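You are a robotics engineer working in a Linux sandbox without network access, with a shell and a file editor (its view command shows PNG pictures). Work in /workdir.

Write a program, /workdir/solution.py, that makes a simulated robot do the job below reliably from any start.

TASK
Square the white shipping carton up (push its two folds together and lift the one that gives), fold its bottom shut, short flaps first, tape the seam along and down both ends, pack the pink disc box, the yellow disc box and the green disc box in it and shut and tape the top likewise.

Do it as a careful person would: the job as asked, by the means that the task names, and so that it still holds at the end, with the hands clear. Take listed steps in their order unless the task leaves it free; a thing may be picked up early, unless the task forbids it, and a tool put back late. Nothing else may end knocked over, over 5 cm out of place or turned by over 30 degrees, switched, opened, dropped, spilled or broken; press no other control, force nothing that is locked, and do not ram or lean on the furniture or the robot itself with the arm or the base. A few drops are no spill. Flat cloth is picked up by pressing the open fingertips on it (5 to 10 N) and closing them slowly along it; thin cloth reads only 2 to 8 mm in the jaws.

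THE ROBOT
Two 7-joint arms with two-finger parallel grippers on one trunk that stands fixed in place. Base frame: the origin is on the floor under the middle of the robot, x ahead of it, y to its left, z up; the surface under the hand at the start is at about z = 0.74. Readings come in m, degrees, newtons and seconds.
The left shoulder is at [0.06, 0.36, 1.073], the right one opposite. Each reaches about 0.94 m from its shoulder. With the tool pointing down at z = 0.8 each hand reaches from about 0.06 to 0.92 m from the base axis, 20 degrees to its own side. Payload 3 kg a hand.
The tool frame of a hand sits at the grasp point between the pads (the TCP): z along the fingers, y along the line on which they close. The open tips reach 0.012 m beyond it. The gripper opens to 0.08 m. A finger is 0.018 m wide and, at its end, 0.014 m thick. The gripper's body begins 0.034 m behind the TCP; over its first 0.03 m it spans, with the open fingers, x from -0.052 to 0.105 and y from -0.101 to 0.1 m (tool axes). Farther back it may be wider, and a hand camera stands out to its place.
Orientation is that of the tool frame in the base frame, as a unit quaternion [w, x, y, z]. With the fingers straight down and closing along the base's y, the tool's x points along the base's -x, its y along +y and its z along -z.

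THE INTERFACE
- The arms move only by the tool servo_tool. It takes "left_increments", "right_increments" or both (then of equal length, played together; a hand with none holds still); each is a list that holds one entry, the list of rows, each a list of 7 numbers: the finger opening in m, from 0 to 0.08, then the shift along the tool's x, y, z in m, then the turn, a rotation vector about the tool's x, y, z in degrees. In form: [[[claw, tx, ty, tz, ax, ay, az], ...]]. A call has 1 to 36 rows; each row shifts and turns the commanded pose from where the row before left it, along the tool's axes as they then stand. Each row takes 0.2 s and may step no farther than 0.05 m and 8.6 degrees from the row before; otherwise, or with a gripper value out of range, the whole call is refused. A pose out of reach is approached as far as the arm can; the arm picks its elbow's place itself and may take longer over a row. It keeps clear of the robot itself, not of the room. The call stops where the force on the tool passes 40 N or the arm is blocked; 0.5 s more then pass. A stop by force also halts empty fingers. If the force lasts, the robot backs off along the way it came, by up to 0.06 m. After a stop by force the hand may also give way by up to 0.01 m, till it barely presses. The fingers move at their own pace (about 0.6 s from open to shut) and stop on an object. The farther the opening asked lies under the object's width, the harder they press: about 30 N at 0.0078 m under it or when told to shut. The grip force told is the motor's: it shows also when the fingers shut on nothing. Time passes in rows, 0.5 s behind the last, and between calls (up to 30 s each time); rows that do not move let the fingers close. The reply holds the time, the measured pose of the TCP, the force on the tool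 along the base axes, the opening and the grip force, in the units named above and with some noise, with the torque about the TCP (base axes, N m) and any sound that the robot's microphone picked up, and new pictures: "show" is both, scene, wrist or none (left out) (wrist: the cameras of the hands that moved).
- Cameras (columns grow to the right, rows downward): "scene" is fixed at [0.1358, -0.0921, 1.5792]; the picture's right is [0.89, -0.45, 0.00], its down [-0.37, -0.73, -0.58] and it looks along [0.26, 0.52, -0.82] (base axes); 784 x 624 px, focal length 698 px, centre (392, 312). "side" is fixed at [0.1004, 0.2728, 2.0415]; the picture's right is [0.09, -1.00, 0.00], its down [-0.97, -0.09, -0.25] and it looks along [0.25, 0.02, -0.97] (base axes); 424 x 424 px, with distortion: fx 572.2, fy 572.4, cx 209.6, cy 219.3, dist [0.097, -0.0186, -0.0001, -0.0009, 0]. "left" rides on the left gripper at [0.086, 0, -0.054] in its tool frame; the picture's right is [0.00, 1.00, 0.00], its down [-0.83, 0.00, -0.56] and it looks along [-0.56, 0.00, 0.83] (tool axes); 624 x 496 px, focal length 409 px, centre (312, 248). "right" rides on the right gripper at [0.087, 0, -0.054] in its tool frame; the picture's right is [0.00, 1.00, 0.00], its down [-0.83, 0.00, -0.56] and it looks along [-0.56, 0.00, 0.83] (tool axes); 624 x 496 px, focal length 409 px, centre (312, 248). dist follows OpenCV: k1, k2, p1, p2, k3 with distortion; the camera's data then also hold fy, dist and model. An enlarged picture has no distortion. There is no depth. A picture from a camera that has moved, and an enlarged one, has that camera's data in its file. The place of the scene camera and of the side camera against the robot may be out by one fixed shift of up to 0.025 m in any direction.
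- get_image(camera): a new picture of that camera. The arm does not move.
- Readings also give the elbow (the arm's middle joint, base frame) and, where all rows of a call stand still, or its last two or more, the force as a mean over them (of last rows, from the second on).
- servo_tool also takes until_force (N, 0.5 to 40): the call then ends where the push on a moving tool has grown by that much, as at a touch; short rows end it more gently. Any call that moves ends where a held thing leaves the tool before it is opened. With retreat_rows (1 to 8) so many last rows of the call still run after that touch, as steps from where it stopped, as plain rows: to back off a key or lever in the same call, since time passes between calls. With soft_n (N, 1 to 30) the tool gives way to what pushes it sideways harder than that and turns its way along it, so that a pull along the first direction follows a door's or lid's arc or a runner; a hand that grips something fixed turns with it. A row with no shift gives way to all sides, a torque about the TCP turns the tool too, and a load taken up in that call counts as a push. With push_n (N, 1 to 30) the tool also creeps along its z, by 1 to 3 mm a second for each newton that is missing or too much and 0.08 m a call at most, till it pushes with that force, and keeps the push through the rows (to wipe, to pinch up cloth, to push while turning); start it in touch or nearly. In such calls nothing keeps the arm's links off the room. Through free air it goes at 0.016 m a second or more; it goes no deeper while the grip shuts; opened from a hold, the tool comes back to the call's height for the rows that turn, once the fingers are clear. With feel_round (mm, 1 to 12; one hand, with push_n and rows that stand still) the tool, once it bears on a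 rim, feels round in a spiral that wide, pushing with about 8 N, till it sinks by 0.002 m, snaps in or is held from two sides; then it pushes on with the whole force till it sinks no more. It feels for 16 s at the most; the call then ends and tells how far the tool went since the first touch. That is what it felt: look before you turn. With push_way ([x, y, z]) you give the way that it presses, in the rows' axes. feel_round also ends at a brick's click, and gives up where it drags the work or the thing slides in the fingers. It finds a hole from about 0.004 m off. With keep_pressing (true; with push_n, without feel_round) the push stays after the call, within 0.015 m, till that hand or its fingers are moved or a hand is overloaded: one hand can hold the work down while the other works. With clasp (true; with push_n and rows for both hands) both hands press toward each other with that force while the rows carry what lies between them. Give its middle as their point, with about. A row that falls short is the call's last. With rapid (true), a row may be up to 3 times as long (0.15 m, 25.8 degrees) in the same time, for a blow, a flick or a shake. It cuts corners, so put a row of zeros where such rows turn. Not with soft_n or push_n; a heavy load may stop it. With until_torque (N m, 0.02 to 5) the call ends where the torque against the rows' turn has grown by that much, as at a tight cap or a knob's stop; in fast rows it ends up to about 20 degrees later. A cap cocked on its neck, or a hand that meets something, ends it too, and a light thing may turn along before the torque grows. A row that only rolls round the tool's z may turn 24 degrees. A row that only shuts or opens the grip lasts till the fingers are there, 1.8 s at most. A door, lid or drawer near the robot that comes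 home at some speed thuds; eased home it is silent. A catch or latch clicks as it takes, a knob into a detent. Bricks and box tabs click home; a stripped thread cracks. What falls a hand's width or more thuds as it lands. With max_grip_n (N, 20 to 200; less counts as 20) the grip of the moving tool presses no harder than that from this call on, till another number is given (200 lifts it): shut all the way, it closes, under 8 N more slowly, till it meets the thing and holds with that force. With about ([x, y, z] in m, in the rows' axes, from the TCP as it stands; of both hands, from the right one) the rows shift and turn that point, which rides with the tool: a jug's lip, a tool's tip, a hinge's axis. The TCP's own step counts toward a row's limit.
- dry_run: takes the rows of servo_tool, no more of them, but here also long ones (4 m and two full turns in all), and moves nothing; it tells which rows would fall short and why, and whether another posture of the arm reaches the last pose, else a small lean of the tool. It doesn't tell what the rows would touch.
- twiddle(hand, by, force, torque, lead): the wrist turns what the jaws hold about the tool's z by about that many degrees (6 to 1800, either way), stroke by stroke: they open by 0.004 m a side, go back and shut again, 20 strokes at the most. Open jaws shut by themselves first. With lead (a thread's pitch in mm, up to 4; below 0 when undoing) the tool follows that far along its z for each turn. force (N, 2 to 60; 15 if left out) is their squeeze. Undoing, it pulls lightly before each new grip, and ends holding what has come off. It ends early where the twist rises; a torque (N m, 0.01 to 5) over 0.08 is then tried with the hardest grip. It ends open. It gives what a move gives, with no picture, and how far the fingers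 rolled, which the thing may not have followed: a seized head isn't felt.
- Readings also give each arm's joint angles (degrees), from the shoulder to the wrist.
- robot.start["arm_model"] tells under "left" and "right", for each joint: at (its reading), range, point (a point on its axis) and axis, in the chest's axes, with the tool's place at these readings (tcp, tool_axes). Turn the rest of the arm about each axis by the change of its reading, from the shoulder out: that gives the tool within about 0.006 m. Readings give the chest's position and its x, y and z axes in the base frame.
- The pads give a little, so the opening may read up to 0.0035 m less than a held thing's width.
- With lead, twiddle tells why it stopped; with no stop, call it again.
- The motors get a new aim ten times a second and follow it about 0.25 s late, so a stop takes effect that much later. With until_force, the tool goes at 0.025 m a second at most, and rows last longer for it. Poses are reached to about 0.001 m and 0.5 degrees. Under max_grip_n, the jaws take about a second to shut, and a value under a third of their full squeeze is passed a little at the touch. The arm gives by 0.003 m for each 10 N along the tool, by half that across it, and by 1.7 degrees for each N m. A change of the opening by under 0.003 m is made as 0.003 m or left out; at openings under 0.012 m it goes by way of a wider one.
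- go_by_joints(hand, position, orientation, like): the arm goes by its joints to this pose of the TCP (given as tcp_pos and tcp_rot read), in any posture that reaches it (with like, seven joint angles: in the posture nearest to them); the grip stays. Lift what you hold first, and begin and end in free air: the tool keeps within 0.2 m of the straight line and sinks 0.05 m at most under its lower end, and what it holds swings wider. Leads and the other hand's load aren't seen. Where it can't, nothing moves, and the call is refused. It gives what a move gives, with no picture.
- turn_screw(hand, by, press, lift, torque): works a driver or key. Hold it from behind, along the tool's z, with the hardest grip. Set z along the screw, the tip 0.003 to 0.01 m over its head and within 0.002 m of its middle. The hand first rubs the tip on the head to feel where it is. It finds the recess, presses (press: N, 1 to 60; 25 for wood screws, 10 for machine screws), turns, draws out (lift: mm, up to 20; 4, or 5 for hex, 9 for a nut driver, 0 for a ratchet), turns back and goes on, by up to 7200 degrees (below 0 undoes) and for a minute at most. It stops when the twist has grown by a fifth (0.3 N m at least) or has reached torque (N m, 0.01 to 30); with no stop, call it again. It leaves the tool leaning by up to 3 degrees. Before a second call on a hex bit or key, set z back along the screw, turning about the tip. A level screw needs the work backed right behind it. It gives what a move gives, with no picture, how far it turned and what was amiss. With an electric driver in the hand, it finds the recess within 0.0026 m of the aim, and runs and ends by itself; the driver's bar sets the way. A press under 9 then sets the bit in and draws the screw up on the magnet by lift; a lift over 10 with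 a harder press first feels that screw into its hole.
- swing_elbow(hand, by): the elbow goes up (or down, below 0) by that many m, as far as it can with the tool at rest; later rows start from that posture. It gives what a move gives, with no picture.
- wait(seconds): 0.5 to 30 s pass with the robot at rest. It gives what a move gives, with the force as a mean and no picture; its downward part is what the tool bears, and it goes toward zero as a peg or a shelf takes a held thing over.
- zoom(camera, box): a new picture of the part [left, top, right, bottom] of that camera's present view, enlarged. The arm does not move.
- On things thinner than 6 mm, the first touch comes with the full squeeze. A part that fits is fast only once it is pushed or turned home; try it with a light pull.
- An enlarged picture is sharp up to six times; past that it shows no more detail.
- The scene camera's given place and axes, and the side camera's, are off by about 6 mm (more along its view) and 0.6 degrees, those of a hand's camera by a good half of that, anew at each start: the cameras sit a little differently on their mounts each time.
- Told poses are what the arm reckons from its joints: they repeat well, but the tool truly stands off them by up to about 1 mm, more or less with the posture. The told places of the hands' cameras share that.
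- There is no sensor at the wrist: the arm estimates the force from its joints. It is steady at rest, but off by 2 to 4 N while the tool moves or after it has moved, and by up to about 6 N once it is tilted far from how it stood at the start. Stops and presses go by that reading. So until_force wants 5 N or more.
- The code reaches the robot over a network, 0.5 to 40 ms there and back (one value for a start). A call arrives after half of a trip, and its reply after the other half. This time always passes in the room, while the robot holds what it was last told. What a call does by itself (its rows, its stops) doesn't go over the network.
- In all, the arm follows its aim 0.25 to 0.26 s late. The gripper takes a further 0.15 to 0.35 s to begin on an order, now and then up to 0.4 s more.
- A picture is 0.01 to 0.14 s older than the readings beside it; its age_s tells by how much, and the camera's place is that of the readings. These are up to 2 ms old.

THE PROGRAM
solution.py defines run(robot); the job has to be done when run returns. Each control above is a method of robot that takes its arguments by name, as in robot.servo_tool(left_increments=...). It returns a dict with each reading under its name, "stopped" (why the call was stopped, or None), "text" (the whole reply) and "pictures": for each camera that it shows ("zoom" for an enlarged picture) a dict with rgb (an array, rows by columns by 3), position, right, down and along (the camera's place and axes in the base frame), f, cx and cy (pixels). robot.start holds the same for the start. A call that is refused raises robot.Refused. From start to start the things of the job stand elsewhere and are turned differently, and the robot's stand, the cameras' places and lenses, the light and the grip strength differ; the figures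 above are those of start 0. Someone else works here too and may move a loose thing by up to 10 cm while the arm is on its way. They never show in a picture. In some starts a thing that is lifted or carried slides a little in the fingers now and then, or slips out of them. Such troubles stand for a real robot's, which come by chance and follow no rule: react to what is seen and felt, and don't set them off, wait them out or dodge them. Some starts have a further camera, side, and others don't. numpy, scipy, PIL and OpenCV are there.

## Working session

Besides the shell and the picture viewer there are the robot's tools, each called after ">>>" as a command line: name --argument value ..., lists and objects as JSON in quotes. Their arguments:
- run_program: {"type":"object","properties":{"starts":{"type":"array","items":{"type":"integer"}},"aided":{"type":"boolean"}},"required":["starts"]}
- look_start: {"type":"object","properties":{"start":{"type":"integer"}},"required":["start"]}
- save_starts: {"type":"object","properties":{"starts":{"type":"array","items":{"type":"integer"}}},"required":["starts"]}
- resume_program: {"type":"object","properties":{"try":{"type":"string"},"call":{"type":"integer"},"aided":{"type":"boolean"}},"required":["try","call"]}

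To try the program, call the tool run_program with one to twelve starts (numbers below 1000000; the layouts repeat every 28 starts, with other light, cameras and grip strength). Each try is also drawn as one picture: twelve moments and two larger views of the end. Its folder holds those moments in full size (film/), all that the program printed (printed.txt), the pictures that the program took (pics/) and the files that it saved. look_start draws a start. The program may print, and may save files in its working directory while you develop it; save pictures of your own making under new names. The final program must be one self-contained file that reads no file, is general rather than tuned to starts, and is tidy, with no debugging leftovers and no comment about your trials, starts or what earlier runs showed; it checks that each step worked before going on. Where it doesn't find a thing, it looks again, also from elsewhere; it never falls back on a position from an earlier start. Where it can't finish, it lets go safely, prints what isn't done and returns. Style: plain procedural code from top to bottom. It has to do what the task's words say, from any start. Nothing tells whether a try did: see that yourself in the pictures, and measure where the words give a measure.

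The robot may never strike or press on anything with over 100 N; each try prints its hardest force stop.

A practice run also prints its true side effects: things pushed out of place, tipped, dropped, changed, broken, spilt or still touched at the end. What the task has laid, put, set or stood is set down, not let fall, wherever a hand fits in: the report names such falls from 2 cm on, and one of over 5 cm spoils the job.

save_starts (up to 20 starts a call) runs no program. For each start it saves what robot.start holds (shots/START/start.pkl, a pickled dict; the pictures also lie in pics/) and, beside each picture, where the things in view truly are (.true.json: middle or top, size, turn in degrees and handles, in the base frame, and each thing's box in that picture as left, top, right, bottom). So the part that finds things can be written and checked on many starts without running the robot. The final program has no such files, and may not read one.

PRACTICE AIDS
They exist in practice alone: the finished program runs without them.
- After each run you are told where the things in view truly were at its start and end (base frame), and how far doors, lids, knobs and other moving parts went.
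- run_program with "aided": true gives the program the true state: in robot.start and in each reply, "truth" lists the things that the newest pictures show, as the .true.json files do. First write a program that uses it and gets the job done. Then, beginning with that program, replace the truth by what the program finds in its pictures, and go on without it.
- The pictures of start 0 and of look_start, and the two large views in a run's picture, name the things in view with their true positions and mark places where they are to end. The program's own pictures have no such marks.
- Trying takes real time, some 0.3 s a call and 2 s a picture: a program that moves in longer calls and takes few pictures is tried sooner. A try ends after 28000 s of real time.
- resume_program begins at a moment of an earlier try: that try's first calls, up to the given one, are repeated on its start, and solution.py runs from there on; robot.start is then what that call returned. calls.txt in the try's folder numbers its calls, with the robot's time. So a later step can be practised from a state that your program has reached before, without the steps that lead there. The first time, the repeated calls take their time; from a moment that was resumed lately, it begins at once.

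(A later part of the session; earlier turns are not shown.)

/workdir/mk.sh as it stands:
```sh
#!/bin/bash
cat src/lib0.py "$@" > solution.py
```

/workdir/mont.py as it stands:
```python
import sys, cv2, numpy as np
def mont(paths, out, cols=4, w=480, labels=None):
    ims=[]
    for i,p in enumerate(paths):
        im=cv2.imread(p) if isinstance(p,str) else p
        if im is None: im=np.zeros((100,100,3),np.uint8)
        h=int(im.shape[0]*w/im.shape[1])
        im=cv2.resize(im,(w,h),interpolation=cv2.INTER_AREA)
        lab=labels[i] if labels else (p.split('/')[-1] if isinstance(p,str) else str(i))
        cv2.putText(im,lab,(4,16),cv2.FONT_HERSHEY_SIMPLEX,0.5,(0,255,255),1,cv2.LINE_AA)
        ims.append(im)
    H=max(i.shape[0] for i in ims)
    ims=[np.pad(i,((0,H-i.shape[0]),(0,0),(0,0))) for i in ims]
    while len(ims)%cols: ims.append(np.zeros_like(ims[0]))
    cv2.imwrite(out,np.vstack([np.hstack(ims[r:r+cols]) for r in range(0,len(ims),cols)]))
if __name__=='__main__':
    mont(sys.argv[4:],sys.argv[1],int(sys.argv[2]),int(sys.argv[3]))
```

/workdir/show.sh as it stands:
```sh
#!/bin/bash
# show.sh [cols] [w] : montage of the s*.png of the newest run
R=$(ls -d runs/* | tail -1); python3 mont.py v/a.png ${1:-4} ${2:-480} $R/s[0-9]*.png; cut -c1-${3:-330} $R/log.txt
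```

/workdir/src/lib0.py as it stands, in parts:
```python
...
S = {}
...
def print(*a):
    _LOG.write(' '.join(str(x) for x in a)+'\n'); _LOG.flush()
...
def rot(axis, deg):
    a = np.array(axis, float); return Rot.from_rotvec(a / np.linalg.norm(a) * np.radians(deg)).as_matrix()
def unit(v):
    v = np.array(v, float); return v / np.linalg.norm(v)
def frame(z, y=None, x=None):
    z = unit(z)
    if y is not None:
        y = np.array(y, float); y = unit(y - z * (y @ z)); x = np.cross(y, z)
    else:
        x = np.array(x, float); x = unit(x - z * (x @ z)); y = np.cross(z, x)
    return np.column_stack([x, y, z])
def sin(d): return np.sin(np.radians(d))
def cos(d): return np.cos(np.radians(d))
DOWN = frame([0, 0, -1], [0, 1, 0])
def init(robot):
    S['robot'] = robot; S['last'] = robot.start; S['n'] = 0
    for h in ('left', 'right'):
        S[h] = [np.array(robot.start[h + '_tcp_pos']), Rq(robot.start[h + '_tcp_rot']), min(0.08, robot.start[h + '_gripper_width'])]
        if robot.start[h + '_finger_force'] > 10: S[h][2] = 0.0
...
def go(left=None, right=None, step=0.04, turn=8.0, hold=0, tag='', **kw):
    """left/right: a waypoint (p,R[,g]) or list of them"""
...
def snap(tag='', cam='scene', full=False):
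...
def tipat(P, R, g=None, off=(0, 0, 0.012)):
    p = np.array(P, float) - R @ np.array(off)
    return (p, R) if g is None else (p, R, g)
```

```bash
cd /workdir; ./show.sh 4 400
```

```text
[] t=3.7 | L p=[0.569, 0.32, 0.99] e=[-1.0, 0.5, 0.0] F=[1.4, -1.2, -1.2] T=[0.04, 0.06, -0.27] g=0.0400/0 | R p=[0.57, -0.08, 0.94] e=[-0.2, 0.3, -0.3] F=[0.3, -1.8, 1.9] T=[0.0, 0.32, 0.1] g=0.0400/0
[down] t=7.4 | L p=[0.57, 0.306, 0.756] e=[0.1, 0.2, 0.9] F=[1.6, -1.0, 1.7] T=[0.13, 0.19, -0.17] g=0.0400/0 | R p=[0.569, -0.07, 0.754] e=[-0.9, -0.1, -0.4] F=[0.8, -0.4, 0.9] T=[0.04, 0.27, -0.1] g=0.0400/0
[touch] t=11.6 | R p=[0.57, -0.046, 0.754] e=[0.0, 0.0, 0.0] F=[0.3, -1.6, 0.0] T=[0.19, 0.25, -0.1] g=0.0400/0
     !! stopped in row 19 (right hand): the force on the tool changed by as much as was asked; the commanded pose now lies on the row's line, as far along as the tool got
   <touch> lw=2 rw=2 bw=178 ltf=0 lbf=0 rtf=-0 rbf=-0 ftf=0 fbf=0 btf=0 bbf=0 | C [0.57, 0.202, 0.741] yaw -90.0 tilt 0 [0.74, 0.743]
[arc6] t=13.8 | R p=[0.569, -0.046, 0.764] e=[-0.3, -0.7, -0.3] F=[-0.6, -0.8, -0.8] T=[0.13, 0.13, 0.02] g=0.0400/0
   <a6> lw=2 rw=2 bw=178 ltf=0 lbf=0 rbf=-0 rtf=-0 ftf=0 fbf=0 bbf=0 | C [0.57, 0.202, 0.741] yaw -90.0 tilt 0 [0.74, 0.743]
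[arc12] t=15.9 | R p=[0.569, -0.044, 0.778] e=[-0.3, -0.8, -0.3] F=[-0.2, -0.3, 0.8] T=[-0.1, 0.12, -0.02] g=0.0400/0
   <a12> lw=2 rw=2 bw=178 ltf=0 lbf=0 rbf=-0 rtf=-0 ftf=0 fbf=0 bbf=0 btf=0 | C [0.57, 0.202, 0.741] yaw -90.0 tilt 0 [0.74, 0.743]
[arc20] t=18.1 | R p=[0.57, -0.039, 0.797] e=[0.1, -0.9, -0.5] F=[1.4, -0.7, -0.9] T=[0.05, 0.3, 0.12] g=0.0400/0
   <a20> lw=2 rw=2 ltf=0 lbf=0 bw=178 rtf=-0 rbf=-0 ftf=0 fbf=0 btf=0 bbf=0 | C [0.57, 0.202, 0.741] yaw -90.0 tilt 0 [0.74, 0.743]
[arc30] t=20.2 | R p=[0.57, -0.028, 0.82] e=[0.1, -0.7, 0.5] F=[0.0, -1.0, -0.2] T=[0.12, 0.12, -0.08] g=0.0400/0
   <a30> lw=2 rw=2 lbf=0 ltf=0 bw=178 rtf=-0 rbf=-0 fbf=0 ftf=0 btf=0 bbf=0 | C [0.57, 0.203, 0.741] yaw -90.0 tilt 0 [0.74, 0.743]
[arc45] t=22.4 | R p=[0.57, -0.006, 0.848] e=[0.1, -0.4, -0.2] F=[0.8, -0.6, 0.5] T=[0.03, 0.15, 0.31] g=0.0400/0
   <a45> lw=2 lbf=0 ltf=0 rw=2 bw=178 fbf=0 ftf=0 rtf=-0 rbf=-0 btf=0 bbf=0 | C [0.57, 0.203, 0.741] yaw -90.0 tilt 0 [0.74, 0.743]
[] t=24.3 | R p=[0.569, -0.066, 0.869] e=[-0.9, -0.6, 0.1] F=[0.0, -1.2, 0.7] T=[0.2, 0.26, 0.16] g=0.0400/0
   <rel> lw=2 lbf=0 ltf=0 fbf=0 ftf=0 rw=2 bw=178 rtf=-0 rbf=-0 btf=0 | C [0.571, 0.202, 0.741] yaw -90.0 tilt 0 [0.74, 0.743]
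   <rel10> lw=2 lbf=0 ltf=0 fbf=0 ftf=0 rw=2 bw=178 rtf=-0 rbf=-0 btf=0 | C [0.571, 0.202, 0.741] yaw -90.0 tilt 0 [0.74, 0.743]
```

View /workdir/v/a.png

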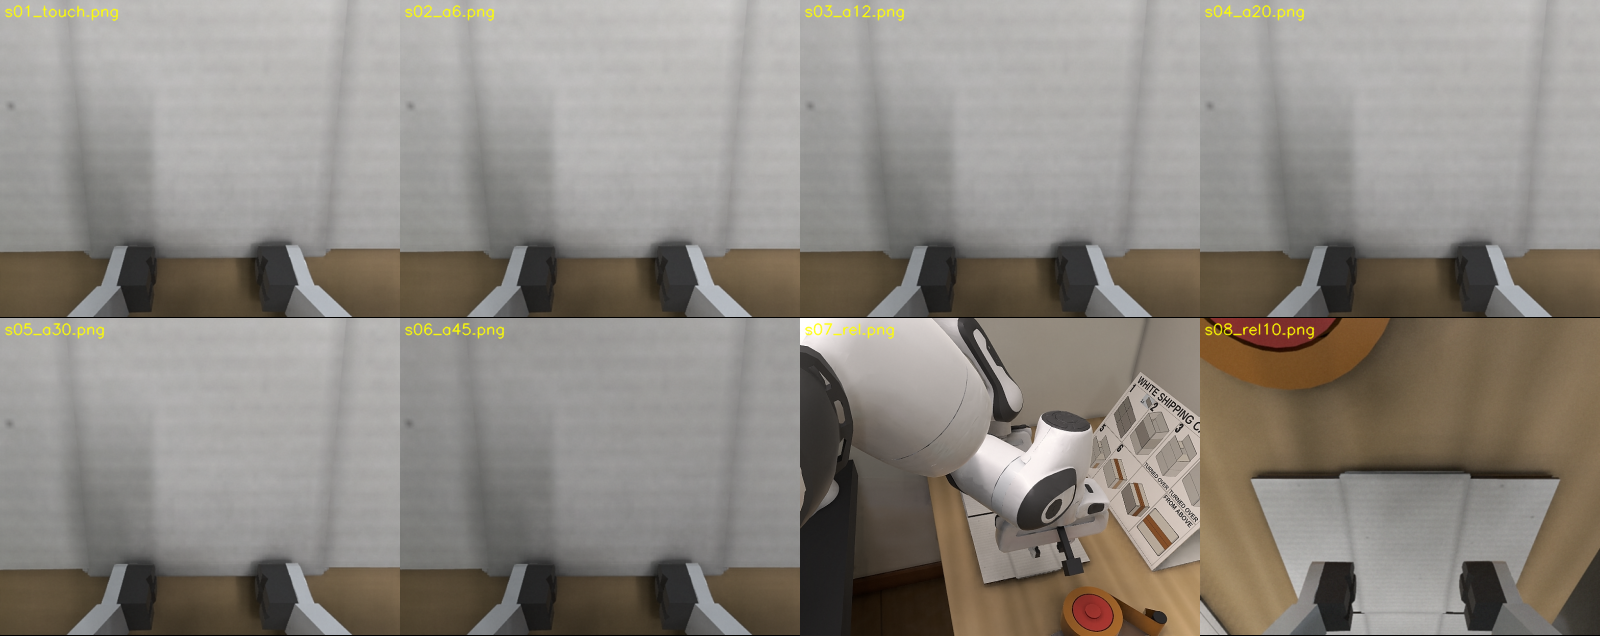

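```bash
cd /workdir; cat > src/e1.py <<'EOF'
def run(robot):
    init(robot)
    C = np.array([0.57,0.19,0.74]); u = -Y; w = X
    RL = frame(-Z*cos(25) + u*sin(25), x=u); RR = frame(-Z, x=u)
    PL = C - 0.1*u; PR = C + 0.24*u
    go((PL - 0.03*u + 0.25*Z, RL, 0.04), (PR + 0.03*u + 0.2*Z, RR, 0.04))
    go(tipat(PL - 0.011*u + 0.004*Z, RL), tipat(PR + 0.02*u + 0.0015*Z, RR), tag='down', step=0.02)
    go(right=(S['right'][0]-0.04*u, RR), step=0.0015, until_force=6, tag='touch')
    p0 = S['right'][0].copy() - 0.003*u
    go((None,None),(p0,RR), hold=2, tag='pre'); snap('pre','left')
    def arc(th): return (p0 + u*0.14*(cos(th)-cos(2)) + Z*0.14*(sin(th)-sin(2)), RR)
    for a,b in ((2,4),(4,8),(8,12),(12,20),(20,30),(30,45)):
        go((None,None), [arc(t) for t in np.linspace(a,b,5)], tag='arc%d'%b, hold=2); snap('a%d'%b,'left')
    p=S['right'][0]
    go(right=(p+0.06*u+0.02*Z,RR), step=0.01); snap('rel')
EOF
./mk.sh src/e1.py
```

```text
(no output)
```

>>> run_program --starts '[22]' --aided true

```text
start 22: the program ran to its end; ended at 25 s after 19 calls; force stops 0; side effects: order left is still touched; picture: runs/009_start22/film.png
truly, at the start (base frame, m): white shipping carton middle [0.57, 0.19, 0.741], turned -90.0 degrees; disc box middle [0.439, 0.422, 0.778], turned 115.0 degrees; white shipping carton inside top [0.525, 0.19, 0.813], turned -90.0 degrees; disc box middle [0.542, 0.429, 0.778], turned 42.0 degrees; disc box middle [0.754, 0.37, 0.778], turned 150.0 degrees; white shipping carton back bottom flap middle [0.485, 0.05, 0.75], turned to 0.0 degrees (shut 90.0, open 0.0); white shipping carton right bottom flap middle [0.488, 0.02, 0.744], turned to -0.0 degrees (shut 90.0, open 0.0); white shipping carton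 back wall middle [0.57, 0.05, 0.75], turned to 178.0 degrees (shut 90.0, open 0.0); white shipping carton right wall middle [0.57, 0.02, 0.744], turned to 2.0 degrees (shut 90.0, open 0.0); white shipping carton back top flap middle [0.655, 0.05, 0.75], turned to 0.0 degrees (shut 90.0, open 0.0); white shipping carton right top flap middle [0.652, 0.02, 0.744], turned to -0.0 degrees (shut 90.0, open 0.0); red tape gun middle [0.589, -0.186, 0.769], turned 10.0 degrees; white shipping carton front bottom flap middle [0.485, 0.19, 0.741], turned to 0.0 degrees (shut 90.0, open 0.0); white shipping carton left bottom flap middle [0.488, 0.22, 0.747], turned to 0.0 degrees (shut 90.0, open 0.0); white shipping carton left wall middle [0.57, 0.22, 0.747], turned to 2.0 degrees (shut 90.0, open 0.0); white shipping carton front top flap middle [0.655, 0.19, 0.741], turned to 0.0 degrees (shut 90.0, open 0.0)
truly, at the end (base frame, m): disc box middle [0.439, 0.422, 0.778], turned 115.0 degrees; white shipping carton inside top [0.526, 0.215, 0.813], turned -90.0 degrees; disc box middle [0.542, 0.429, 0.778], turned 42.0 degrees; disc box middle [0.754, 0.37, 0.778], turned 150.0 degrees; white shipping carton left wall middle [0.571, 0.245, 0.747], turned to 2.0 degrees (shut 90.0, open 0.0); white shipping carton left top flap middle [0.653, 0.245, 0.747], turned to 0.0 degrees (shut 90.0, open 0.0); white shipping carton left bottom flap middle [0.488, 0.246, 0.747], turned to 0.0 degrees (shut 90.0, open 0.0); white shipping carton front top flap middle [0.656, 0.215, 0.742], turned to 0.0 degrees (shut 90.0, open 0.0); white shipping carton front bottom flap middle [0.485, 0.215, 0.742], turned to 0.1 degrees (shut 90.0, open 0.0); red tape gun middle [0.589, -0.186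, 0.769], turned 10.0 degrees; white shipping carton right wall middle [0.57, 0.045, 0.744], turned to 2.0 degrees (shut 90.0, open 0.0); white shipping carton back wall middle [0.57, 0.075, 0.75], turned to 178.0 degrees (shut 90.0, open 0.0); white shipping carton right top flap middle [0.652, 0.045, 0.744], turned to -0.1 degrees (shut 90.0, open 0.0); white shipping carton right bottom flap middle [0.488, 0.045, 0.744], turned to -0.0 degrees (shut 90.0, open 0.0); white shipping carton back top flap middle [0.655, 0.075, 0.75], turned to 0.4 degrees (shut 90.0, open 0.0); white shipping carton back bottom flap middle [0.484, 0.076, 0.75], turned to 0.4 degrees (shut 90.0, open 0.0)
truly, parts that move: white shipping carton back bottom flap turns from 90 (shut) to 0 (open) degrees: 0 at the start, 0 to 0.4 on the way, 0.4 at the end; white shipping carton right bottom flap turns from 90 (shut) to 0 (open) degrees: -0 at the start, -0 to -0 on the way, -0 at the end; white shipping carton back wall turns from 90 (shut) to 0 (open) degrees: 178 at the start, 178 to 178 on the way, 178 at the end; white shipping carton right wall turns from 90 (shut) to 0 (open) degrees: 2 at the start, 2 to 2 on the way, 2 at the end; white shipping carton back top flap turns from 90 (shut) to 0 (open) degrees: 0 at the start, 0 to 0.4 on the way, 0.4 at the end; white shipping carton right top flap turns from 90 (shut) to 0 (open) degrees: -0 at the start, -0.1 to -0 on the way, -0.1 at the end; white shipping carton front bottom flap turns from 90 (shut) to 0 (open) degrees: 0 at the start, 0 to 0.1 on the way, 0.1 at the end; white shipping carton left bottom flap turns from 90 (shut) to 0 (open) degrees: 0 at the start, 0 to 0 on the way, 0 at the end
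```

```bash
cd /workdir; ./show.sh 4 400
```

```text
[] t=3.1 | L p=[0.57, 0.32, 0.99] e=[0.2, -0.5, -0.2] F=[1.5, -0.8, -0.6] T=[-0.01, 0.0, -0.04] g=0.0400/0 | R p=[0.57, -0.08, 0.94] e=[0.3, -0.1, -0.4] F=[0.2, -1.6, 1.6] T=[0.01, 0.31, 0.07] g=0.0400/0
[down] t=6.0 | L p=[0.57, 0.306, 0.756] e=[-0.1, 0.2, 0.8] F=[1.7, -0.8, -0.1] T=[0.15, 0.29, 0.03] g=0.0400/0 | R p=[0.57, -0.07, 0.754] e=[-0.2, -0.0, 0.7] F=[0.7, 0.2, 1.0] T=[-0.01, 0.25, -0.04] g=0.0400/0
[touch] t=10.0 | R p=[0.57, -0.047, 0.754] e=[0.0, 0.0, 0.0] F=[-0.5, -0.5, 0.0] T=[0.02, 0.17, 0.03] g=0.0400/0
     !! stopped in row 17 (right hand): the force on the tool changed by as much as was asked; the commanded pose now lies on the row's line, as far along as the tool got
[pre] t=11.1 | L p=[0.57, 0.308, 0.757] e=[0.1, 1.9, 1.9] F=[1.9, 1.1, 1.3] T=[-0.04, 0.31, -0.12] g=0.0400/0 | R p=[0.57, -0.046, 0.755] e=[0.0, -1.6, 0.1] F=[0.0, -3.4, 0.6] T=[0.14, 0.22, 0.03] g=0.0400/0
   <pre> lw=2 rw=2 bw=178 ltf=0 lbf=0 rbf=-0 rtf=-0 ftf=0 fbf=0 bbf=0 btf=0 | C [0.57, 0.203, 0.741] yaw -90.0 tilt 0 [0.74, 0.743]
[arc4] t=13.1 | L p=[0.57, 0.308, 0.757] e=[0.1, 1.9, 2.0] F=[1.8, 1.4, 1.6] T=[-0.04, 0.32, -0.12] g=0.0400/0 | R p=[0.57, -0.046, 0.759] e=[0.3, -1.6, -0.7] F=[-1.0, -3.4, -0.2] T=[0.0, -0.02, -0.04] g=0.0400/0
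   <a4> lw=2 rw=2 bw=178 ltf=0 lbf=0 rbf=-0 rtf=-0 ftf=0 fbf=0 bbf=0 btf=0 | C [0.57, 0.203, 0.743] yaw -90.0 tilt 1 [0.74, 0.745]
[arc8] t=15.1 | L p=[0.57, 0.308, 0.757] e=[0.1, 2.1, 2.1] F=[1.7, 1.9, 2.0] T=[-0.03, 0.31, -0.13] g=0.0400/0 | R p=[0.57, -0.045, 0.768] e=[-0.1, -1.9, -1.2] F=[0.7, -4.0, 0.0] T=[0.05, 0.26, -0.06] g=0.0400/0
   <a8> lw=2 rw=2 bw=178 ltf=0 lbf=0 rbf=-0 rtf=-0 ftf=0 fbf=0 bbf=0 btf=0 | C [0.57, 0.204, 0.745] yaw -90.0 tilt 2 [0.74, 0.751]
[arc12] t=17.0 | L p=[0.57, 0.308, 0.757] e=[0.1, 2.4, 2.2] F=[1.7, 2.4, 2.1] T=[-0.05, 0.33, -0.12] g=0.0400/0 | R p=[0.57, -0.044, 0.778] e=[0.4, -2.5, -1.2] F=[0.0, -4.7, -0.3] T=[0.12, 0.13, 0.06] g=0.0400/0
   <a12> lw=2 rw=2 bw=178 ltf=0 lbf=0 rbf=-0 rtf=-0 ftf=0 fbf=0 bbf=0 btf=0 | C [0.57, 0.204, 0.748] yaw -90.0 tilt 4 [0.74, 0.756]
[arc20] t=18.9 | L p=[0.57, 0.31, 0.758] e=[0.4, 3.6, 2.6] F=[1.8, 4.3, 2.9] T=[-0.01, 0.33, -0.16] g=0.0400/0 | R p=[0.57, -0.04, 0.796] e=[0.4, -3.9, -1.1] F=[0.0, -7.9, -0.1] T=[-0.03, 0.14, 0.01] g=0.0400/1
   <a20> lw=2 rw=2 ltf=0 lbf=0 bw=178 rbf=-0 rtf=-0 ftf=0 fbf=0 bbf=0 btf=0 | C [0.57, 0.207, 0.754] yaw -90.0 tilt 7 [0.74, 0.767]
[arc30] t=20.9 | L p=[0.571, 0.312, 0.759] e=[0.8, 5.6, 3.7] F=[2.2, 7.8, 4.5] T=[0.17, 0.17, -0.18] g=0.0400/0 | R p=[0.571, -0.032, 0.819] e=[1.0, -6.4, -0.7] F=[-0.7, -12.1, 0.5] T=[-0.03, 0.13, 0.26] g=0.0400/0
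   <a30> lw=2 rw=2 ltf=0 lbf=0 bw=178 rbf=-0 rtf=-0 ftf=0 fbf=0 bbf=0 btf=0
[arc45] t=22.9 | L p=[0.572, 0.315, 0.762] e=[1.5, 8.5, 6.6] F=[2.3, 13.3, 8.8] T=[0.35, 0.35, -0.06] g=0.0400/1 | R p=[0.572, -0.013, 0.85] e=[2.4, -9.5, 1.1] F=[1.2, -21.6, 5.3] T=[-0.06, 0.4, 0.33] g=0.0400/0
   <a45> lw=2 rw=2 ltf=0 lbf=0 bw=178 rbf=-0 rtf=-0 ftf=0 fbf=0 bbf=0 btf=0
[] t=24.8 | R p=[0.569, -0.064, 0.868] e=[-0.5, -0.9, -0.3] F=[0.6, -0.7, -0.6] T=[0.04, 0.23, 0.1] g=0.0400/0
   <rel> lw=2 ltf=0 lbf=0 ftf=0 fbf=0 rw=2 bw=178 rtf=-0 rbf=-0 btf=0 bbf=0
```

View /workdir/v/a.png

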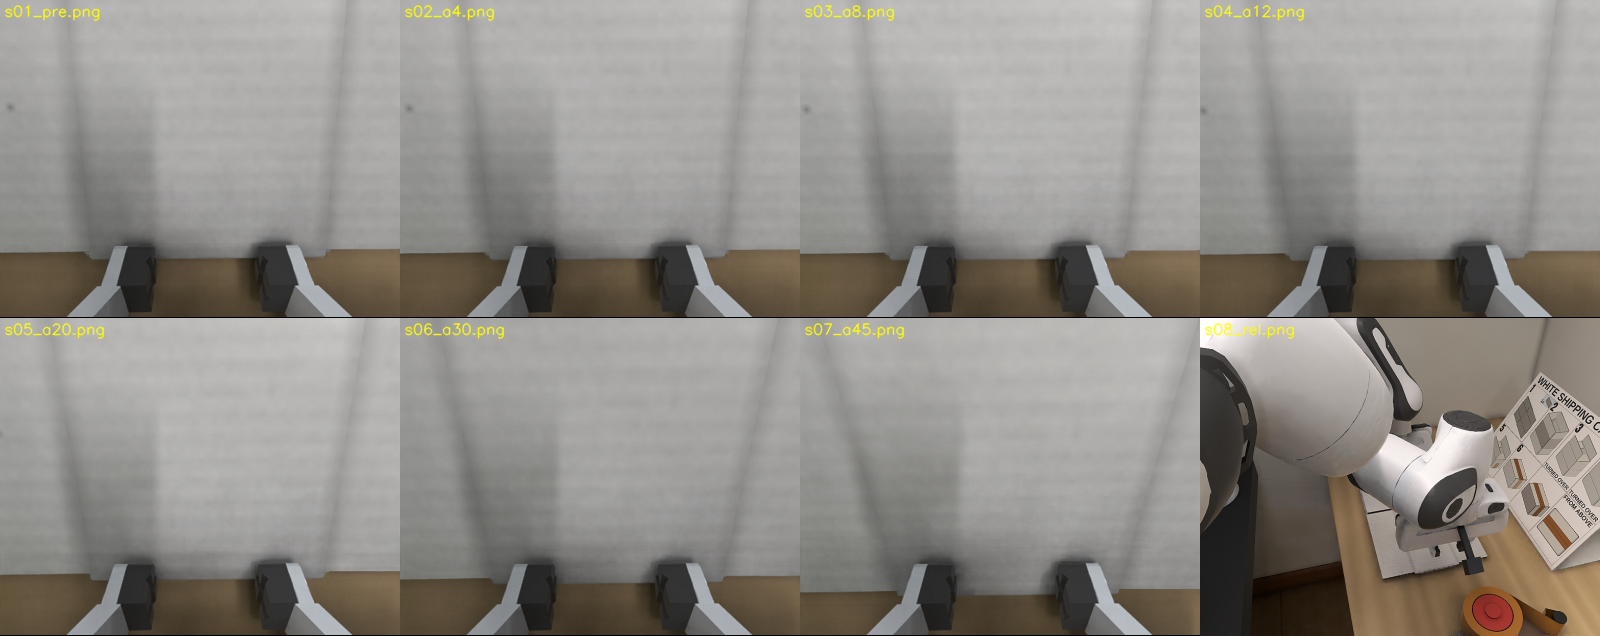

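```bash
cd /workdir; cat > src/e1.py <<'EOF'
def run(robot):
    init(robot)
    C = np.array([0.57,0.19,0.74]); u = -Y; w = X
    PL = C - 0.1*u; PR = C + 0.24*u
    first=True
    for tl, tr, zl, zr in ((0,0,0.0005,0.001),(5,0,0.001,0.007),(5,-10,0.001,0.005)):
        print('---', tl, tr, zl, zr)
        RL = frame(-Z*cos(tl) + u*sin(tl), x=u); RR = frame(-Z*cos(tr) - u*sin(tr), x=u)
        if first: go((PL - 0.03*u + 0.25*Z, RL, 0.04), (PR + 0.03*u + 0.2*Z, RR, 0.04)); first=False
        go(tipat(PL - 0.02*u + 0.02*Z, RL), tipat(PR + 0.02*u + 0.02*Z, RR), step=0.02)
        go([tipat(PL - 0.02*u + zl*Z, RL),tipat(PL - 0.009*u + zl*Z, RL)], tipat(PR + 0.02*u + zr*Z, RR), tag='down', step=0.005)
        go(right=(S['right'][0]-0.04*u, RR), step=0.0015, until_force=6, tag='touch')
        p0 = S['right'][0].copy()
        for du, dz in ((0.006,0.0),(0.008,0.008),(0.014,0.016),(0.022,0.024)):
            go((None,None),(p0-du*u+dz*Z,RR), hold=2, step=0.003, tag='push'); T=snap('p','left')
        if T['C left wall']['now']>5: break
        go(right=[(p0,RR),(p0+0.02*u,RR)], step=0.005)
    p=S['right'][0]
EOF
./mk.sh src/e1.py
```

```text
(no output)
```

>>> run_program --starts '[22]' --aided true

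```text
start 22: the program ran to its end; ended at 17 s after 12 calls; force stops 0; side effects: order right is still touched; order left is still touched; picture: runs/010_start22/film.png
truly, at the start (base frame, m): white shipping carton middle [0.57, 0.19, 0.741], turned -90.0 degrees; disc box middle [0.439, 0.422, 0.778], turned 115.0 degrees; white shipping carton inside top [0.525, 0.19, 0.813], turned -90.0 degrees; disc box middle [0.542, 0.429, 0.778], turned 42.0 degrees; disc box middle [0.754, 0.37, 0.778], turned 150.0 degrees; white shipping carton back bottom flap middle [0.485, 0.05, 0.75], turned to 0.0 degrees (shut 90.0, open 0.0); white shipping carton right bottom flap middle [0.488, 0.02, 0.744], turned to -0.0 degrees (shut 90.0, open 0.0); white shipping carton back wall middle [0.57, 0.05, 0.75], turned to 178.0 degrees (shut 90.0, open 0.0); white shipping carton right wall middle [0.57, 0.02, 0.744], turned to 2.0 degrees (shut 90.0, open 0.0); white shipping carton back top flap middle [0.655, 0.05, 0.75], turned to 0.0 degrees (shut 90.0, open 0.0); white shipping carton right top flap middle [0.652, 0.02, 0.744], turned to -0.0 degrees (shut 90.0, open 0.0); red tape gun middle [0.589, -0.186, 0.769], turned 10.0 degrees; white shipping carton front bottom flap middle [0.485, 0.19, 0.741], turned to 0.0 degrees (shut 90.0, open 0.0); white shipping carton left bottom flap middle [0.488, 0.22, 0.747], turned to 0.0 degrees (shut 90.0, open 0.0); white shipping carton left wall middle [0.57, 0.22, 0.747], turned to 2.0 degrees (shut 90.0, open 0.0); white shipping carton front top flap middle [0.655, 0.19, 0.741], turned to 0.0 degrees (shut 90.0, open 0.0)
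truly, at the end (base frame, m): disc box middle [0.439, 0.422, 0.778], turned 115.0 degrees; white shipping carton inside top [0.525, 0.199, 0.813], turned -90.0 degrees; disc box middle [0.542, 0.429, 0.778], turned 42.0 degrees; disc box middle [0.754, 0.37, 0.778], turned 150.0 degrees; white shipping carton left wall middle [0.57, 0.231, 0.76], turned to 12.5 degrees (shut 90.0, open 0.0); white shipping carton right wall middle [0.57, 0.03, 0.757], turned to 12.5 degrees (shut 90.0, open 0.0); white shipping carton back wall middle [0.57, 0.062, 0.775], turned to 167.5 degrees (shut 90.0, open 0.0); white shipping carton left top flap middle [0.652, 0.231, 0.76], turned to 0.0 degrees (shut 90.0, open 0.0); white shipping carton left bottom flap middle [0.488, 0.231, 0.76], turned to 0.0 degrees (shut 90.0, open 0.0); white shipping carton right top flap middle [0.652, 0.03, 0.757], turned to -0.0 degrees (shut 90.0, open 0.0); white shipping carton right bottom flap middle [0.488, 0.03, 0.757], turned to -0.0 degrees (shut 90.0, open 0.0); white shipping carton back top flap middle [0.655, 0.062, 0.775], turned to 0.0 degrees (shut 90.0, open 0.0); white shipping carton front top flap middle [0.655, 0.199, 0.742], turned to 0.2 degrees (shut 90.0, open 0.0); red tape gun middle [0.589, -0.186, 0.769], turned 10.0 degrees; white shipping carton front bottom flap middle [0.484, 0.199, 0.741], turned to 0.0 degrees (shut 90.0, open 0.0); white shipping carton back bottom flap middle [0.484, 0.062, 0.775], turned to 0.0 degrees (shut 90.0, open 0.0)
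truly, parts that move: white shipping carton back bottom flap turns from 90 (shut) to 0 (open) degrees: 0 at the start, 0 to 0 on the way, 0 at the end; white shipping carton right bottom flap turns from 90 (shut) to 0 (open) degrees: -0 at the start, -0 to -0 on the way, -0 at the end; white shipping carton back wall turns from 90 (shut) to 0 (open) degrees: 178 at the start, 167.5 to 178 on the way, 167.5 at the end; white shipping carton right wall turns from 90 (shut) to 0 (open) degrees: 2 at the start, 2 to 12.5 on the way, 12.5 at the end; white shipping carton back top flap turns from 90 (shut) to 0 (open) degrees: 0 at the start, 0 to 0 on the way, 0 at the end; white shipping carton right top flap turns from 90 (shut) to 0 (open) degrees: -0 at the start, -0 to -0 on the way, -0 at the end; white shipping carton front bottom flap turns from 90 (shut) to 0 (open) degrees: 0 at the start, 0 to 0 on the way, 0 at the end; white shipping carton left bottom flap turns from 90 (shut) to 0 (open) degrees: 0 at the start, 0 to 0 on the way, 0 at the end
```

```bash
cd /workdir; ./show.sh 4 300 | grep -v '^\[\]'
```

```text
--- 0 0 0.0005 0.001
[down] t=7.6 | L p=[0.57, 0.299, 0.752] e=[-0.1, -0.2, -0.1] F=[0.3, 0.3, 0.2] T=[-0.06, -0.06, 0.02] g=0.0400/0 | R p=[0.57, -0.07, 0.753] e=[-0.5, -0.2, 0.2] F=[0.5, 0.0, 0.9] T=[-0.03, 0.2, 0.01] g=0.0400/0
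[touch] t=10.3 | R p=[0.57, -0.058, 0.752] e=[0.0, 0.0, 0.0] F=[-0.5, -1.8, 0.6] T=[0.02, 0.21, 0.02] g=0.0400/0
     !! stopped in row 11 (right hand): the force on the tool changed by as much as was asked; the commanded pose now lies on the row's line, as far along as the tool got
[push] t=11.6 | L p=[0.57, 0.303, 0.753] e=[0.1, 4.0, 0.2] F=[0.9, 6.1, 1.3] T=[0.06, 0.07, -0.06] g=0.0400/0 | R p=[0.57, -0.056, 0.752] e=[0.1, -3.7, 0.0] F=[0.1, -8.9, 2.1] T=[-0.07, 0.23, 0.12] g=0.0400/0
   <p> lw=2 rw=2 bw=178 ltf=0 rtf=-0 lbf=0 rbf=-0 btf=0 ftf=0 bbf=0 fbf=0
[push] t=13.1 | L p=[0.57, 0.304, 0.752] e=[-0.2, 5.2, -0.5] F=[0.5, 7.8, 0.2] T=[0.05, 0.12, -0.04] g=0.0400/0 | R p=[0.57, -0.055, 0.759] e=[-0.2, -4.5, -0.9] F=[-1.2, -10.6, 0.5] T=[-0.19, 0.0, 0.04] g=0.0400/0
   <p> lw=2 rw=2 bw=178 ltf=0 rtf=-0 lbf=0 rbf=-0 btf=0 ftf=0 bbf=0 fbf=0
[push] t=14.9 | L p=[0.57, 0.307, 0.752] e=[0.0, 7.7, -0.8] F=[0.6, 12.9, 0.4] T=[0.22, -0.01, -0.12] g=0.0400/0 | R p=[0.57, -0.052, 0.767] e=[0.4, -7.3, -1.6] F=[-0.5, -16.3, 0.8] T=[-0.08, 0.23, 0.13] g=0.0400/0
   <p> lw=2 rw=2 bw=178 ltf=0 lbf=0 rtf=-0 rbf=-0 ftf=0 btf=0 fbf=0 bbf=0
[push] t=16.6 | L p=[0.57, 0.309, 0.752] e=[-0.3, 10.3, -0.8] F=[0.5, 18.1, 1.1] T=[0.41, -0.24, -0.33] g=0.0400/0 | R p=[0.572, -0.046, 0.776] e=[1.8, -10.3, 0.0] F=[-0.3, -22.5, 3.0] T=[0.0, 0.16, 0.26] g=0.0400/0
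   <p> lw=12 rw=12 bw=168 ltf=0 lbf=0 rtf=-0 rbf=-0 btf=0 ftf=0 fbf=0 bbf=0
```

```bash
cd /workdir; cat >> src/lib0.py <<'EOF'
ROLLER = np.array([0.141,-0.0505,0.0])
def grasp_rel(beta, gx=-0.036, gz=0.0):
    return np.array([gx,-0.0185,gz]), frame([sin(beta),0,-cos(beta)], x=[cos(beta),0,sin(beta)])
def gun_R(travel, lean):
    t = unit(travel); gz = np.cross(-Z, -t)
    return rot(np.cross(Z, t), lean) @ np.column_stack([-Z, -t, gz])
def gun_tool(P, Rg, rel):
    return (np.array(P) + Rg @ (rel[0] - ROLLER), Rg @ rel[1], 0.0)
EOF
cat > src/e2.py <<'EOF'
def run(robot):
    init(robot); S['watch']=('red tape gun',); S['joints']=1
    G = np.array([0.589,-0.186,0.769]); Rg = rot(Z,10)
    rel = grasp_rel(25)
    p, R = G + Rg@rel[0], Rg@rel[1]
    go(([0.4,0.42,1.1],DOWN), (p+0.2*Z, rot(Z,100)@DOWN, 0.045))
    go(right=(p+0.1*Z, R)); go(right=(p, R), step=0.015, tag='at')
    go(right=(p,R,0.0), hold=4, max_grip_n=100, tag='grip'); snap('grip','right')
    go(right=(p+0.03*Z,R), step=0.005, hold=2, tag='lift'); snap('lift'); snap('lift','right')
    go(right=(p+0.25*Z,R), step=0.02, tag='lift'); snap('lift','side')
    Rm = rot(Z,120)
    go(right=([0.45,-0.05,1.1], Rm@rel[1]), turn=5, tag='swing'); snap('swing')
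    t = unit([-1,1,0])
    go(right=gun_tool([0.55,0.08,0.9], gun_R(t,0), rel), turn=5, tag='up'); snap('up', full=True); snap('up','right')
EOF
./mk.sh src/e2.py
```

```text
(no output)
```

>>> run_program --starts '[22]' --aided true

```text
start 22: the program ran to its end; ended at 20 s after 15 calls; force stops 0; side effects: none; picture: runs/011_start22/film.png
truly, at the start (base frame, m): white shipping carton middle [0.57, 0.19, 0.741], turned -90.0 degrees; disc box middle [0.439, 0.422, 0.778], turned 115.0 degrees; white shipping carton inside top [0.525, 0.19, 0.813], turned -90.0 degrees; disc box middle [0.542, 0.429, 0.778], turned 42.0 degrees; disc box middle [0.754, 0.37, 0.778], turned 150.0 degrees; white shipping carton back bottom flap middle [0.485, 0.05, 0.75], turned to 0.0 degrees (shut 90.0, open 0.0); white shipping carton right bottom flap middle [0.488, 0.02, 0.744], turned to -0.0 degrees (shut 90.0, open 0.0); white shipping carton back wall middle [0.57, 0.05, 0.75], turned to 178.0 degrees (shut 90.0, open 0.0); white shipping carton right wall middle [0.57, 0.02, 0.744], turned to 2.0 degrees (shut 90.0, open 0.0); white shipping carton back top flap middle [0.655, 0.05, 0.75], turned to 0.0 degrees (shut 90.0, open 0.0); white shipping carton right top flap middle [0.652, 0.02, 0.744], turned to -0.0 degrees (shut 90.0, open 0.0); red tape gun middle [0.589, -0.186, 0.769], turned 10.0 degrees; white shipping carton front bottom flap middle [0.485, 0.19, 0.741], turned to 0.0 degrees (shut 90.0, open 0.0); white shipping carton left bottom flap middle [0.488, 0.22, 0.747], turned to 0.0 degrees (shut 90.0, open 0.0); white shipping carton left wall middle [0.57, 0.22, 0.747], turned to 2.0 degrees (shut 90.0, open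 0.0); white shipping carton front top flap middle [0.655, 0.19, 0.741], turned to 0.0 degrees (shut 90.0, open 0.0)
truly, at the end (base frame, m): white shipping carton middle [0.57, 0.19, 0.741], turned -90.0 degrees; disc box middle [0.439, 0.422, 0.778], turned 115.0 degrees; white shipping carton inside top [0.525, 0.19, 0.813], turned -90.0 degrees; disc box middle [0.542, 0.429, 0.778], turned 42.0 degrees; disc box middle [0.754, 0.37, 0.778], turned 150.0 degrees; white shipping carton right bottom flap middle [0.488, 0.02, 0.744], turned to -0.0 degrees (shut 90.0, open 0.0); white shipping carton back bottom flap middle [0.485, 0.05, 0.75], turned to 0.0 degrees (shut 90.0, open 0.0); white shipping carton right wall middle [0.57, 0.02, 0.744], turned to 2.0 degrees (shut 90.0, open 0.0); white shipping carton back wall middle [0.57, 0.05, 0.75], turned to 178.0 degrees (shut 90.0, open 0.0); red tape gun middle [0.601, -0.229, 0.769], turned 24.0 degrees; white shipping carton right top flap middle [0.652, 0.02, 0.744], turned to -0.0 degrees (shut 90.0, open 0.0); white shipping carton back top flap middle [0.655, 0.05, 0.75], turned to 0.0 degrees (shut 90.0, open 0.0); white shipping carton left bottom flap middle [0.488, 0.22, 0.747], turned to 0.0 degrees (shut 90.0, open 0.0); white shipping carton front bottom flap middle [0.485, 0.19, 0.741], turned to 0.0 degrees (shut 90.0, open 0.0); white shipping carton left wall middle [0.57, 0.22, 0.747], turned to 2.0 degrees (shut 90.0, open 0.0)
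truly, parts that move: white shipping carton back bottom flap turns from 90 (shut) to 0 (open) degrees: 0 at the start, 0 to 0 on the way, 0 at the end; white shipping carton right bottom flap turns from 90 (shut) to 0 (open) degrees: -0 at the start, -0 to -0 on the way, -0 at the end; white shipping carton back wall turns from 90 (shut) to 0 (open) degrees: 178 at the start, 178 to 178 on the way, 178 at the end; white shipping carton right wall turns from 90 (shut) to 0 (open) degrees: 2 at the start, 2 to 2 on the way, 2 at the end; white shipping carton back top flap turns from 90 (shut) to 0 (open) degrees: 0 at the start, 0 to 0 on the way, 0 at the end; white shipping carton right top flap turns from 90 (shut) to 0 (open) degrees: -0 at the start, -0 to -0 on the way, -0 at the end; white shipping carton front bottom flap turns from 90 (shut) to 0 (open) degrees: 0 at the start, 0 to 0 on the way, 0 at the end; white shipping carton left bottom flap turns from 90 (shut) to 0 (open) degrees: 0 at the start, 0 to 0 on the way, 0 at the end
```

```bash
cd /workdir; ./show.sh 4 480
```

```text
[] t=3.2 | L p=[0.399, 0.42, 1.099] e=[-0.6, -0.1, -0.9] F=[-0.5, -0.7, -0.7] T=[0.02, -0.18, 0.05] g=0.0801/0 q=[5, -39, -13, 150, -9, 69, -2] | R p=[0.557, -0.211, 0.969] e=[-0.1, -0.3, 0.3] F=[1.0, -0.3, 0.9] T=[-0.14, 0.34, -0.04] g=0.0451/0 q=[22, 3, -5, 131, 0, 46, -84]
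[] t=6.1 | R p=[0.556, -0.211, 0.869] e=[-0.4, -0.2, -0.3] F=[0.8, 0.0, 0.5] T=[0.0, 0.35, 0.0] g=0.0451/0 q=[24, 15, -15, 144, -50, -5, -129]
[at] t=8.0 | R p=[0.557, -0.21, 0.769] e=[0.4, -0.0, 0.3] F=[-0.3, 0.3, 0.6] T=[0.02, 0.31, 0.03] g=0.0451/0 q=[42, 37, -32, 139, -40, -22, -129]
[grip] t=9.9 | R p=[0.556, -0.211, 0.769] e=[-0.3, -0.2, 0.4] F=[-1.5, 1.2, 0.6] T=[-0.18, 0.1, 0.16] g=0.0221/31 q=[42, 37, -32, 139, -40, -22, -129]
   <grip> rw=2 rbf=-0 rtf=-0 bw=178 bbf=0 btf=0 fbf=0 ftf=0 lbf=0 lw=2 | red tape gun [0.589, -0.187, 0.769] yaw 10.0 tilt 0 [0.74, 0.798]
[lift] t=12.1 | R p=[0.556, -0.21, 0.799] e=[-0.5, -0.0, 0.1] F=[0.6, 0.5, -3.3] T=[-0.31, 0.67, 0.1] g=0.0218/30 q=[41, 30, -31, 141, -43, -18, -128]
   <lift> rw=2 rbf=-0 rtf=-0 bw=178 bbf=0 btf=0 fbf=0 lbf=0 ftf=0 lw=2 | red tape gun [0.589, -0.187, 0.799] yaw 10.0 tilt 0 [0.77, 0.828]
   <lift> rw=2 rbf=-0 rtf=-0 bw=178 bbf=0 btf=0 fbf=0 lbf=0 ftf=0 lw=2 | red tape gun [0.589, -0.187, 0.799] yaw 10.0 tilt 0 [0.769, 0.828]
[lift] t=14.4 | R p=[0.558, -0.21, 0.971] e=[0.0, 0.0, 0.0] F=[1.3, -0.3, 0.5] T=[-0.11, 0.5, 0.03] g=0.0000/24 q=[6, -3, 10, 148, -11, 10, -164]
     !! stopped in row 9 (right hand): the held thing left the tool; the commanded pose is now the measured one
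   <lift> rw=2 rtf=-0 bw=178 bbf=0 btf=0 lbf=0 fbf=0 lw=2 | red tape gun [0.601, -0.229, 0.769] yaw 24.0 tilt 0 [0.74, 0.799]
[swing] t=19.4 | R p=[0.455, -0.059, 1.092] e=[5.3, -9.3, -7.9] F=[-0.7, -1.4, 0.2] T=[0.1, 0.07, 0.13] g=0.0000/25 q=[134, -99, -63, 125, -68, 96, -209]
     !! right hand out of reach, approached as far as the arm can: row 22 (row 22: joint 2, 7 at its end (1 is at the shoulder); short by 0.003 m and 3.0 degrees)
   <swing> rbf=-0 bbf=0 rw=2 bw=178 rtf=-0 btf=0 lbf=0 fbf=0 lw=2 | red tape gun [0.601, -0.229, 0.769] yaw 24.0 tilt 0 [0.74, 0.798]
[up] t=20.1 | R p=[0.454, -0.058, 1.092] e=[-118.5, -115.3, 15.1] F=[-0.9, -1.7, -0.5] T=[0.2, 0.06, -0.05] g=0.0000/25 q=[134, -98, -63, 125, -68, 96, -209]
     !! right hand out of reach, approached as far as the arm can: row 1 (row 1: joint 2, 7 at its end (1 is at the shoulder); short by 0.006 m and 4.0 degrees)
   <up> rbf=-0 bbf=0 rw=2 bw=178 rtf=-0 btf=0 lbf=0 fbf=0 lw=2 | red tape gun [0.601, -0.229, 0.769] yaw 24.0 tilt 0 [0.74, 0.798]
[{'name': 'white shipping carton', 'centre': [0.57, 0.19, 0.741], 'size': [0.2, 0.1, 0.003], 'yaw': -90.0, 'tilt': 0, 'foot_top_z': [0.74, 0.743]}, {'name': 'disc box', 'centre': [0.439, 0.422, 0.778], 'size': [0.076, 0.032, 0.076], 'yaw': 115.0, 'tilt': 0, 'foot_top_z': [0.74, 0.816]}, {'name': 'white shipping carton inside', '
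   <up> rbf=-0 bbf=0 rw=2 bw=178 rtf=-0 btf=0 lbf=0 fbf=0 lw=2 | red tape gun [0.601, -0.229, 0.769] yaw 24.0 tilt 0 [0.74, 0.798]
```

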